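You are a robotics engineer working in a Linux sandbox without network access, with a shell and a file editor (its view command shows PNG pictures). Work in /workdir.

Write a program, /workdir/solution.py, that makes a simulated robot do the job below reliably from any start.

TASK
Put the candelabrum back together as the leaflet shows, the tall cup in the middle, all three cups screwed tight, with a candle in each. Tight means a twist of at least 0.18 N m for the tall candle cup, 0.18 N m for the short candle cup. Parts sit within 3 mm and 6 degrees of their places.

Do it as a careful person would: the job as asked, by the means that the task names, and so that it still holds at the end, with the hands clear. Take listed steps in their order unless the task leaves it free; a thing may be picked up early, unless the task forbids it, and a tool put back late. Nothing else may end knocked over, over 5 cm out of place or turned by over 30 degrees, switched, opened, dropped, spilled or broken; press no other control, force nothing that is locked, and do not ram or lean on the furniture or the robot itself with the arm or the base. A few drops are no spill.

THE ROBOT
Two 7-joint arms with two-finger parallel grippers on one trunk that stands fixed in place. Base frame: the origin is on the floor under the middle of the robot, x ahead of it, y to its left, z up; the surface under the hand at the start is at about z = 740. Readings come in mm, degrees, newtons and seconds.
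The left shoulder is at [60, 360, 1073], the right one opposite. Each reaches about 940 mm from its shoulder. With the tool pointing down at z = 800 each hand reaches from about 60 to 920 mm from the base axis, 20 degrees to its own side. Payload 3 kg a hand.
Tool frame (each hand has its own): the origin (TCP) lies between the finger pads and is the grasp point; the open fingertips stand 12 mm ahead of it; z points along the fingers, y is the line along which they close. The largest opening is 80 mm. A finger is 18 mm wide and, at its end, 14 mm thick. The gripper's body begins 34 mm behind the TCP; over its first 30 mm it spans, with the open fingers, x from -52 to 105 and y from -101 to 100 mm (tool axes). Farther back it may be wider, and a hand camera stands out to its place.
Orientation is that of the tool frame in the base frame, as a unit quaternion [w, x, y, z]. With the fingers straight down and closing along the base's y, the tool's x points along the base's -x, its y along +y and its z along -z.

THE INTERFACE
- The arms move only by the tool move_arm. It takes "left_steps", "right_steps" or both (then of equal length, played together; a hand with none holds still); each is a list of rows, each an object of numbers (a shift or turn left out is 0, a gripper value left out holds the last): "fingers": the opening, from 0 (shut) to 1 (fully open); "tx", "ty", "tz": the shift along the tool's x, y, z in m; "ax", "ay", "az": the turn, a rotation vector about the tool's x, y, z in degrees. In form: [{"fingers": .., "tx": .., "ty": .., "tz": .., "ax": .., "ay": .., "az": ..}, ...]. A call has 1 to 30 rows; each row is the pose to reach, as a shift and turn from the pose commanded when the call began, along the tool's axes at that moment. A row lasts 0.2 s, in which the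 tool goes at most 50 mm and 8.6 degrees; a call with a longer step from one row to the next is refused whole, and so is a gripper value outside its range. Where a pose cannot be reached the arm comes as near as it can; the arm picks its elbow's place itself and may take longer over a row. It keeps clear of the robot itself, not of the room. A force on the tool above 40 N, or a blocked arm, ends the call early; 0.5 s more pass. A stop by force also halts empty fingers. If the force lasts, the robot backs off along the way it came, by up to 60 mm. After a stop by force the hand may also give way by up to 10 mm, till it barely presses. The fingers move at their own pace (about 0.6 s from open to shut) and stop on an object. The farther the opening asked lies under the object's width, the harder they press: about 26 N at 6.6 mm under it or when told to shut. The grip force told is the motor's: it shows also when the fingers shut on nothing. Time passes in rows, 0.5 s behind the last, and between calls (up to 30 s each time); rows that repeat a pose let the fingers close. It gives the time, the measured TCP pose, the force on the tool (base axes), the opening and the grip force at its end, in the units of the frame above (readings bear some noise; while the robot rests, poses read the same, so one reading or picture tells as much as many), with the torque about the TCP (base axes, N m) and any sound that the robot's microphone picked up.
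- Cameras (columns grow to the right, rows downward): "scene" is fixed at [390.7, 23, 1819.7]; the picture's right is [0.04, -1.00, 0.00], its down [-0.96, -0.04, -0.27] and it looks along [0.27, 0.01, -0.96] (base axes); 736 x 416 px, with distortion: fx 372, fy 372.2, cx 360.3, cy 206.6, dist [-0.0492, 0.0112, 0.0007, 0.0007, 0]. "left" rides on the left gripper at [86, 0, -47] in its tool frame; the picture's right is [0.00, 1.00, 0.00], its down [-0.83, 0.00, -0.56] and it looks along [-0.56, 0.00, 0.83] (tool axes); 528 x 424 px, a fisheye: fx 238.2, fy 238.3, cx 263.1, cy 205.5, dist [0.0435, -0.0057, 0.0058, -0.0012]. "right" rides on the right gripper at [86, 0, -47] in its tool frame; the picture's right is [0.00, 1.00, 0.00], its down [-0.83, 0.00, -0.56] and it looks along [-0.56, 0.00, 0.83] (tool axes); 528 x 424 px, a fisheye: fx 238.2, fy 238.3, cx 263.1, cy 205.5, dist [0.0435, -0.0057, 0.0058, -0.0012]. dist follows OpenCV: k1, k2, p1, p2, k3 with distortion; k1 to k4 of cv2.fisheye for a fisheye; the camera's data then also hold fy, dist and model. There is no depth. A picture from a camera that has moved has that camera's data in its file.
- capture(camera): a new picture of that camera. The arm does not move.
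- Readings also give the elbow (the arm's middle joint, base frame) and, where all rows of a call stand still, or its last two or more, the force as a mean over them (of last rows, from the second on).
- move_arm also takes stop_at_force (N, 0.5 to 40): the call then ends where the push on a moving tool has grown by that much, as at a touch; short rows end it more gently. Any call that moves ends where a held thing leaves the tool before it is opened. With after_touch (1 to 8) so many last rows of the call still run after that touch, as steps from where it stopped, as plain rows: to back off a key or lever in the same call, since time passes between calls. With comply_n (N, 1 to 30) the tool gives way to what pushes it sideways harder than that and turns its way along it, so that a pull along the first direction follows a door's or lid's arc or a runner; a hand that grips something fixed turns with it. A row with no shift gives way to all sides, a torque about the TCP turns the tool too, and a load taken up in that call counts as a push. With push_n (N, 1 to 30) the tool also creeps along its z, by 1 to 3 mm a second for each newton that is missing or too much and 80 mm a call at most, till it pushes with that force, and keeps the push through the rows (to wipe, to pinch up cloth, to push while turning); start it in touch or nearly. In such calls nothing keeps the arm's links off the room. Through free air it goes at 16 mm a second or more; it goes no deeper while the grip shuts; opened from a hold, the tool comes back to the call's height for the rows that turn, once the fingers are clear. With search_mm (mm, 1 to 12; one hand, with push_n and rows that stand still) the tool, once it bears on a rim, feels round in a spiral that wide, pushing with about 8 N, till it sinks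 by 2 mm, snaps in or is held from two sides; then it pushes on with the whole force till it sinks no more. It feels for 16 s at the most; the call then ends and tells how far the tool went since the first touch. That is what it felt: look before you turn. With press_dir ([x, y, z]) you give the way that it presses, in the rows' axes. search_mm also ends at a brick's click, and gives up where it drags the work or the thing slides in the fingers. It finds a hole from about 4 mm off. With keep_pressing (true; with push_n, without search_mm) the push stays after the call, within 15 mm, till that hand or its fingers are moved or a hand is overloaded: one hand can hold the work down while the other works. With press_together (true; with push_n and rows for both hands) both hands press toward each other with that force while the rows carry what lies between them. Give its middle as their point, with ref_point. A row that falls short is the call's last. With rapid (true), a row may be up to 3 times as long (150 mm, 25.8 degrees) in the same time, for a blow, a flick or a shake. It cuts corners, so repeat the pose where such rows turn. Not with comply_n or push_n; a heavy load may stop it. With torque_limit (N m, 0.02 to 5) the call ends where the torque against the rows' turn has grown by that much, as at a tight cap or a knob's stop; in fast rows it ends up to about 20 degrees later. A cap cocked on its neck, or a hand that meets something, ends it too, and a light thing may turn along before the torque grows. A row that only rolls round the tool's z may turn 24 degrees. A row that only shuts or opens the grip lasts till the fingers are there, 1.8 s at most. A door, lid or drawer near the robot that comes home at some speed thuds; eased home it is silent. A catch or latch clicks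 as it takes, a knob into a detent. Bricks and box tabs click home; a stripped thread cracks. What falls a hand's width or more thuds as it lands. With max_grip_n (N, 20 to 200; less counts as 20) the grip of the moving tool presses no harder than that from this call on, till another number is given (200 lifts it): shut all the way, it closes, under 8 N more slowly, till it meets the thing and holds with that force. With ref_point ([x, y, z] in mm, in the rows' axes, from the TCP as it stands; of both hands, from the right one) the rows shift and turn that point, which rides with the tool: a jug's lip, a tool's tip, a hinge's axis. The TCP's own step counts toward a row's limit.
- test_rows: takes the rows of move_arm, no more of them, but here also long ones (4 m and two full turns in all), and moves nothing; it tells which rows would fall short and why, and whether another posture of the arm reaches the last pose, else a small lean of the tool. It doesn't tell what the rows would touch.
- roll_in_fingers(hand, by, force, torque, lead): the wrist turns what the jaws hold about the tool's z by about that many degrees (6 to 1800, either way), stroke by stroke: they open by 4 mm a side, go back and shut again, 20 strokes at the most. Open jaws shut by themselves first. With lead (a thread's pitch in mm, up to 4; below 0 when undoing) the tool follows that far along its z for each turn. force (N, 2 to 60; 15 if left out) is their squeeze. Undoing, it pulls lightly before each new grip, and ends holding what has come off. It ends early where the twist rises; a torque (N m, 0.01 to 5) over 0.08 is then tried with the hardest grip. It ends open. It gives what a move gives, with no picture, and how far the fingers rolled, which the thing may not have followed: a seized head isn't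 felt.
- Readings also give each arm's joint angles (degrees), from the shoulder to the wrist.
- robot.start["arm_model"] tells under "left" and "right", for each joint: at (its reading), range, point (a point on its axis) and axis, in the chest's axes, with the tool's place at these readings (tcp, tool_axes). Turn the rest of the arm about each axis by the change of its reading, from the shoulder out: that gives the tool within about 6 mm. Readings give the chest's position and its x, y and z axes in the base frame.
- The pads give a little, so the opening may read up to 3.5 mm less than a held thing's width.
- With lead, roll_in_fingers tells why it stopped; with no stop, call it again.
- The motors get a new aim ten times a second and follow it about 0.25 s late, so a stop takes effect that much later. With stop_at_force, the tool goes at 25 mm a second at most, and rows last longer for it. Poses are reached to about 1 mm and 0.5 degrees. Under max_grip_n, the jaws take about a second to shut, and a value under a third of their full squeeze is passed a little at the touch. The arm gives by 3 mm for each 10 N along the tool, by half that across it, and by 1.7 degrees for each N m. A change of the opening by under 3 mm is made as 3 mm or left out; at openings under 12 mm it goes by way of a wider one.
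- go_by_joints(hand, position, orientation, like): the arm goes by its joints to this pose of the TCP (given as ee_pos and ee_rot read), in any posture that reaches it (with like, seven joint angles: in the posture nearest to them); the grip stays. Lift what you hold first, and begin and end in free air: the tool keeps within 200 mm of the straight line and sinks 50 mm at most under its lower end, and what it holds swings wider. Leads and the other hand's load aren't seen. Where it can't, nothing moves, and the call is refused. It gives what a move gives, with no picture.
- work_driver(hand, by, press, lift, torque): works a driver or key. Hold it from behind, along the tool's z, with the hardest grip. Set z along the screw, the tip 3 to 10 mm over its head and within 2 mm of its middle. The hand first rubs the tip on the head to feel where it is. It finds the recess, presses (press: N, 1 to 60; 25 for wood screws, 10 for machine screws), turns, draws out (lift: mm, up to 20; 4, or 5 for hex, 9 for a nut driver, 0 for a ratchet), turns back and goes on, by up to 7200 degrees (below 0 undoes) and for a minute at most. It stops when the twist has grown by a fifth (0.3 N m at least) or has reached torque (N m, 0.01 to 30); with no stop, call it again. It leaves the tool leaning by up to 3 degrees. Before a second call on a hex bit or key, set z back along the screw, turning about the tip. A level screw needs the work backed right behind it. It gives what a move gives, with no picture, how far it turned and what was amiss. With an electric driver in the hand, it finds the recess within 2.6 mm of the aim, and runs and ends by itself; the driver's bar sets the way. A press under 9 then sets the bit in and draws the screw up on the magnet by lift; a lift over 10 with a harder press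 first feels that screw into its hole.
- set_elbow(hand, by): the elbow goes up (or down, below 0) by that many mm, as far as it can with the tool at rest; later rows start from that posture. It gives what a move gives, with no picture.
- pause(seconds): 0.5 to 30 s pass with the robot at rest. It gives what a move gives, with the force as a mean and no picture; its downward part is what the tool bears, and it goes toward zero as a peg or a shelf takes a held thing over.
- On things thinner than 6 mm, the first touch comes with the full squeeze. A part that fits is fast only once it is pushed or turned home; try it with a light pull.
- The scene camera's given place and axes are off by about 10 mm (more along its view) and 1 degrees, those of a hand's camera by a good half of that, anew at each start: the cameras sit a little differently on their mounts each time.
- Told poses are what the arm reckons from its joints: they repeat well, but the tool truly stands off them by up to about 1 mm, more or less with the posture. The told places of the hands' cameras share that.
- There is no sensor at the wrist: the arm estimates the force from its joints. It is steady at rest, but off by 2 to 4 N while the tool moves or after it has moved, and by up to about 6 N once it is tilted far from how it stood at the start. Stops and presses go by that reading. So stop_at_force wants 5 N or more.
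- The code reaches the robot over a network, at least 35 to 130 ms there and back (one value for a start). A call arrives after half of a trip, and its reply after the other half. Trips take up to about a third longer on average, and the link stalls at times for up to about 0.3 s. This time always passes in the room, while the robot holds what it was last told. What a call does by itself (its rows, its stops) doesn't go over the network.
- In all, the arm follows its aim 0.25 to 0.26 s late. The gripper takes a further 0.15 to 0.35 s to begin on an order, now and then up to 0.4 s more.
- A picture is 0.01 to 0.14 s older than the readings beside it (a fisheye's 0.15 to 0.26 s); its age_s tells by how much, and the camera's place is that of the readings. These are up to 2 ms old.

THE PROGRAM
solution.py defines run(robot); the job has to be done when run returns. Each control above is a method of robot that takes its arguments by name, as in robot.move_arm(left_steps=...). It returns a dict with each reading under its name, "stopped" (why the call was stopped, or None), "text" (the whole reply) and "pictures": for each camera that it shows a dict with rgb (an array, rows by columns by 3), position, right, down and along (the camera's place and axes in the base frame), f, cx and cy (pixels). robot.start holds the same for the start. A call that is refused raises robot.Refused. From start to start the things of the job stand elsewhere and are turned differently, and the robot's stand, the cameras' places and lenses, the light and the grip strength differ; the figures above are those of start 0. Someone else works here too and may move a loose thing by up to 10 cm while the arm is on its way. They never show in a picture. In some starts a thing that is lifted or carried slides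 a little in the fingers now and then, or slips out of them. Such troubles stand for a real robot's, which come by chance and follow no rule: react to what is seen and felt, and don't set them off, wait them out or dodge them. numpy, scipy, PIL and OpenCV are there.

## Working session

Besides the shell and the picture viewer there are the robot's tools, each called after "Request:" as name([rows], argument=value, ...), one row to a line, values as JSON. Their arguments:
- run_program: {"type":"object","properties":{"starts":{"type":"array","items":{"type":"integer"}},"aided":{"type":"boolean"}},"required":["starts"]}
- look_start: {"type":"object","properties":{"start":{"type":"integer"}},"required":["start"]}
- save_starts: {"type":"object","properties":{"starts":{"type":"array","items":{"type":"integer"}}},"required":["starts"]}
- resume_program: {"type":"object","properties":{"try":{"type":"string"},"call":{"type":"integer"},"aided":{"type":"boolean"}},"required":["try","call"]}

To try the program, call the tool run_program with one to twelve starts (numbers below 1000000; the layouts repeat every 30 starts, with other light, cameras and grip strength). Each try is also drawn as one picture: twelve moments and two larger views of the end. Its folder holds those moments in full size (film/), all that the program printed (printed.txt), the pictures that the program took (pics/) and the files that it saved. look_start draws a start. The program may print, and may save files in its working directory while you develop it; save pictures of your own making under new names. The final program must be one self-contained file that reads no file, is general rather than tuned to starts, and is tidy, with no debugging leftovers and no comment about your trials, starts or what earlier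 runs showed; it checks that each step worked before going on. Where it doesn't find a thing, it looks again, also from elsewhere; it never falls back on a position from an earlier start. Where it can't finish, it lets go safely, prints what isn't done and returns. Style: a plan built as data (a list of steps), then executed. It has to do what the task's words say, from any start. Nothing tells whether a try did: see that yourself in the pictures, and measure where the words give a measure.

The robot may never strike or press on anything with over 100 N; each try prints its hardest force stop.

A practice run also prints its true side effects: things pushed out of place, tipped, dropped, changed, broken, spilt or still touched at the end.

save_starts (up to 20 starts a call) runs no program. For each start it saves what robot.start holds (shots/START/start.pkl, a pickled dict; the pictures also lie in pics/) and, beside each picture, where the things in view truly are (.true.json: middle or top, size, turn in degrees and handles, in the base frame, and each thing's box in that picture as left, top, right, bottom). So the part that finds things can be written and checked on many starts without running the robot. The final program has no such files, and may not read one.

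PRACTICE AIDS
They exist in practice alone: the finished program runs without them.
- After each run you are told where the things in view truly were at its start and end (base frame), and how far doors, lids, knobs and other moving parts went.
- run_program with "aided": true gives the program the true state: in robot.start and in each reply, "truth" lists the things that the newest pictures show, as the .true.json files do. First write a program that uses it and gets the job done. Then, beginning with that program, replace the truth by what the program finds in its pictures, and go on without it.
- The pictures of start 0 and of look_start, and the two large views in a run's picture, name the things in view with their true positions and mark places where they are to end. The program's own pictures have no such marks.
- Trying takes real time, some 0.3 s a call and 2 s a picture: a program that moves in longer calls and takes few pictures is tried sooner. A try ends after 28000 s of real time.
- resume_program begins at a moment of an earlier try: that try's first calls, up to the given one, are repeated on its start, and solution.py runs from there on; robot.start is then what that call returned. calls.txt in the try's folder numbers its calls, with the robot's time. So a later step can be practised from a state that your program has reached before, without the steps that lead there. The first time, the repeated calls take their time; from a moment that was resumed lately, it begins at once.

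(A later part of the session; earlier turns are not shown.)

View /workdir/runs/043_start244/film.png

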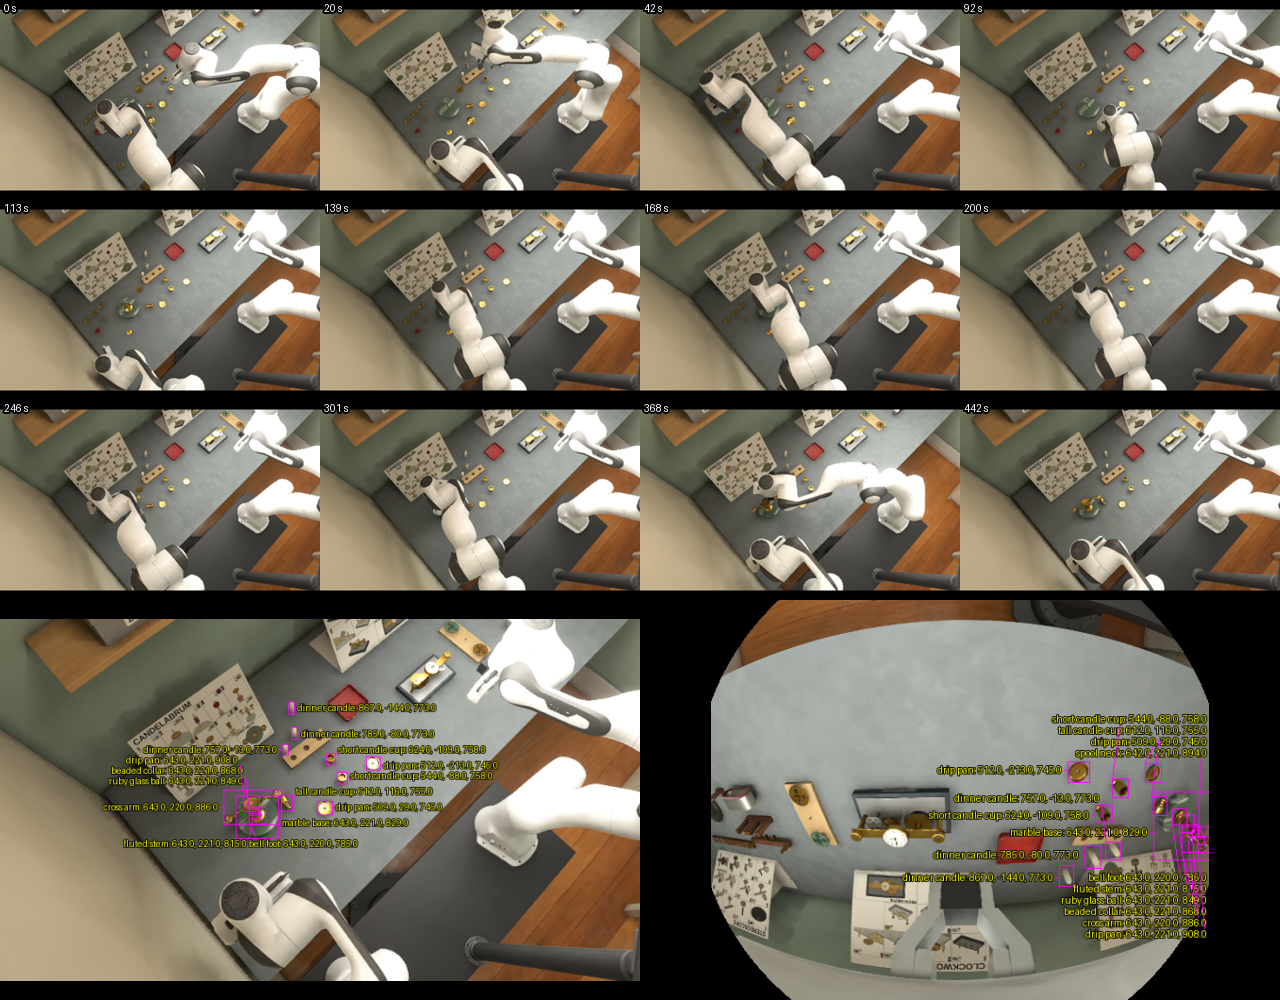

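```bash
cd /workdir; ls runs/043_start244 runs/043_start244/pics | tail -30; tail -32 runs/043_start244/calls.txt | cut -c1-200; grep -n -i "stop" runs/043_start241/calls.txt | grep -v "stop_at_force" | cut -c1-260 | head -20
```

```text
147_left.json
147_left.png
150_left.json
150_left.png
152_left.json
152_left.png
157_left.json
157_left.png
163_left.json
163_left.png
169_right.json
169_right.png
171_right.json
171_right.png
179_right.json
179_right.png
182_right.json
182_right.png
185_right.json
185_right.png
190_left.json
190_left.png
192_left.json
192_left.png
196_left.json
196_left.png
199_left.json
199_left.png
202_left.json
202_left.png
144 336.2 s move_arm
145 338.0 s move_arm
146 339.7 s move_arm
147 346.2 s move_arm
148 347.6 s move_arm
149 350.6 s move_arm
150 350.7 s capture
151 361.1 s move_arm
152 363.4 s move_arm
153 363.5 s capture
154 368.4 s move_arm
155 368.5 s capture
156 374.1 s move_arm
157 375.2 s go_by_joints
158 376.6 s move_arm
159 380.4 s move_arm
160 380.5 s capture
161 384.7 s move_arm
162 384.8 s capture
163 388.6 s move_arm
164 392.0 s move_arm
165 392.1 s capture
166 395.8 s move_arm
167 399.0 s move_arm
168 399.1 s capture
169 402.8 s move_arm
170 406.0 s move_arm
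171 406.1 s capture
172 438.2 s move_arm
173 439.5 s go_by_joints
174 440.9 s move_arm
175 442.0 s move_arm
```

```bash
cd /workdir && ls runs/043_start241 | head; grep -v -E "^[0-9]+ [0-9.]+ s [a-z_]+$" runs/043_start241/calls.txt | head; cat runs/043_start241/printed.txt; ls runs/043_start241/film; md5sum solution.py /tmp/solution_e6.py
python - <<'E'
import numpy as np
ends={241:((504,296),[(504,295,785),(504,295,815),(504,296,849),(504,296,868),(504,296,886),(504,295,908),(504,296,929),(504,296,966)],[(485,213,890),(523,379,890),(523,378,907),(486,213,907),(486,212,939),(524,378,939)]),
242:((654,208),[(654,208,785),(654,208,929),(655,208,966)],[(570,195,890),(739,223,890),(738,222,907),(571,194,907),(570,194,939),(739,222,939)]),
243:((672,250),[(672,250,929),(673,250,966)],[(654,168,890),(691,334,890),(691,333,907),(653,167,907),(653,167,939),(691,333,939)]),
245:((583,273),[(584,273,868),(583,273,929),(584,274,966)],[(547,196,890),(620,350,890),(620,350,907),(547,196,907),(548,197,939),(619,350,939)]),
246:((661,212),[(661,211,868),(661,212,929),(661,212,966)],[(640,296,890),(681,130,890),(640,295,907),(680,130,907),(680,129,939),(640,295,939)]),
247:((620,91),[(620,90,785),(620,91,929),(620,90,966)],[(638,175,890),(603,9,890),(603,8,907),(638,174,907),(603,8,939),(637,174,939)]),
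248:((621,138),[(621,138,929),(622,138,966)],[(589,60,890),(652,218,890),(652,217,907),(589,59,907),(652,217,939),(590,59,939)]),
249:((455,275),[(454,275,815),(455,275,929),(454,275,966)],[(434,192,890),(476,358,890),(475,358,907),(435,192,907),(435,193,939),(476,358,939)]),
250:((603,79),[(604,80,908),(603,79,929),(604,80,966)],[(531,35,890),(677,123,890),(676,123,907),(531,35,907),(676,124,939),(531,34,939)])}
for k,(b,m,s) in ends.items():
    print(k,'off the rod max %.1f'%max(np.hypot(p[0]-b[0],p[1]-b[1]) for p in m),'off the studs max %.1f'%max(abs(np.hypot(p[0]-b[0],p[1]-b[1])-85) for p in s))
E
```

```text
calls.txt
film
film.png
pics
printed.txt
solution.py
Trying again: the marble base has shifted.
Trying again: the short candle cup isn't where it was.
The candelabrum is put together.
00_0s.png
01_29s.png
02_83s.png
03_114s.png
04_149s.png
05_195s.png
06_231s.png
07_292s.png
08_439s.png
09_541s.png
10_763s.png
11_918s.png
e0da4b69ff0109cb4fe9d0e4ae494d0f  solution.py
e0da4b69ff0109cb4fe9d0e4ae494d0f  /tmp/solution_e6.py
241 off the rod max 1.0 off the studs max 0.9
242 off the rod max 1.0 off the studs max 1.3
243 off the rod max 1.0 off the studs max 1.1
245 off the rod max 1.4 off the studs max 1.3
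246 off the rod max 1.0 off the studs max 1.6
247 off the rod max 1.0 off the studs max 1.3
248 off the rod max 1.0 off the studs max 0.8
249 off the rod max 1.0 off the studs max 0.6
250 off the rod max 1.4 off the studs max 1.1
```

View /workdir/runs/043_start241/film.png

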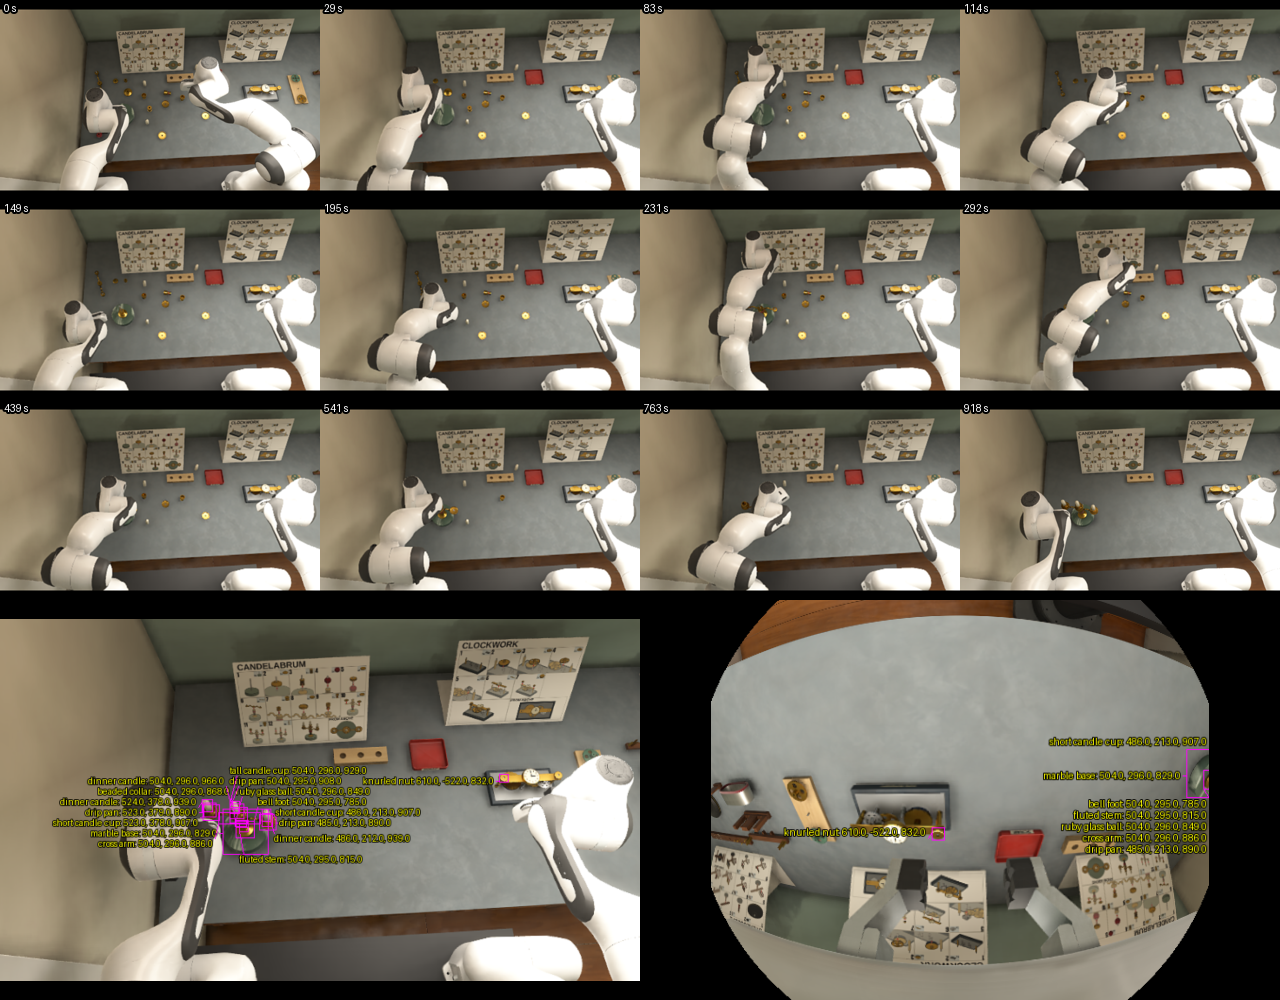

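```bash
cd /workdir && cmp solution.py runs/043_start250/solution.py && echo "same as the file that ran"; grep -n -i -E "open\(|pickle|truth|spy|debug|TODO|trial|start [0-9]|earlier run|imwrite|np\.(load|save)" solution.py; grep -n -E "^(import|from) " solution.py; grep -n "print(" solution.py; wc -l solution.py
```

```text
same as the file that ran
8:from contextlib import suppress
9:from dataclasses import dataclass, field, replace
10:from itertools import islice, product
12:import cv2
13:import numpy as np
14:from scipy import ndimage
15:from scipy.optimize import least_squares
16:from scipy.spatial import cKDTree
17:from scipy.spatial.transform import Rotation
1937:                print(f"Trying again: {upset}.")
2122:        print("The candelabrum is put together.")
2124:        print(f"Gave up: {failure}. Not done: " + "; ".join(map(str, job.to_do)) + ".")
2126 solution.py
```

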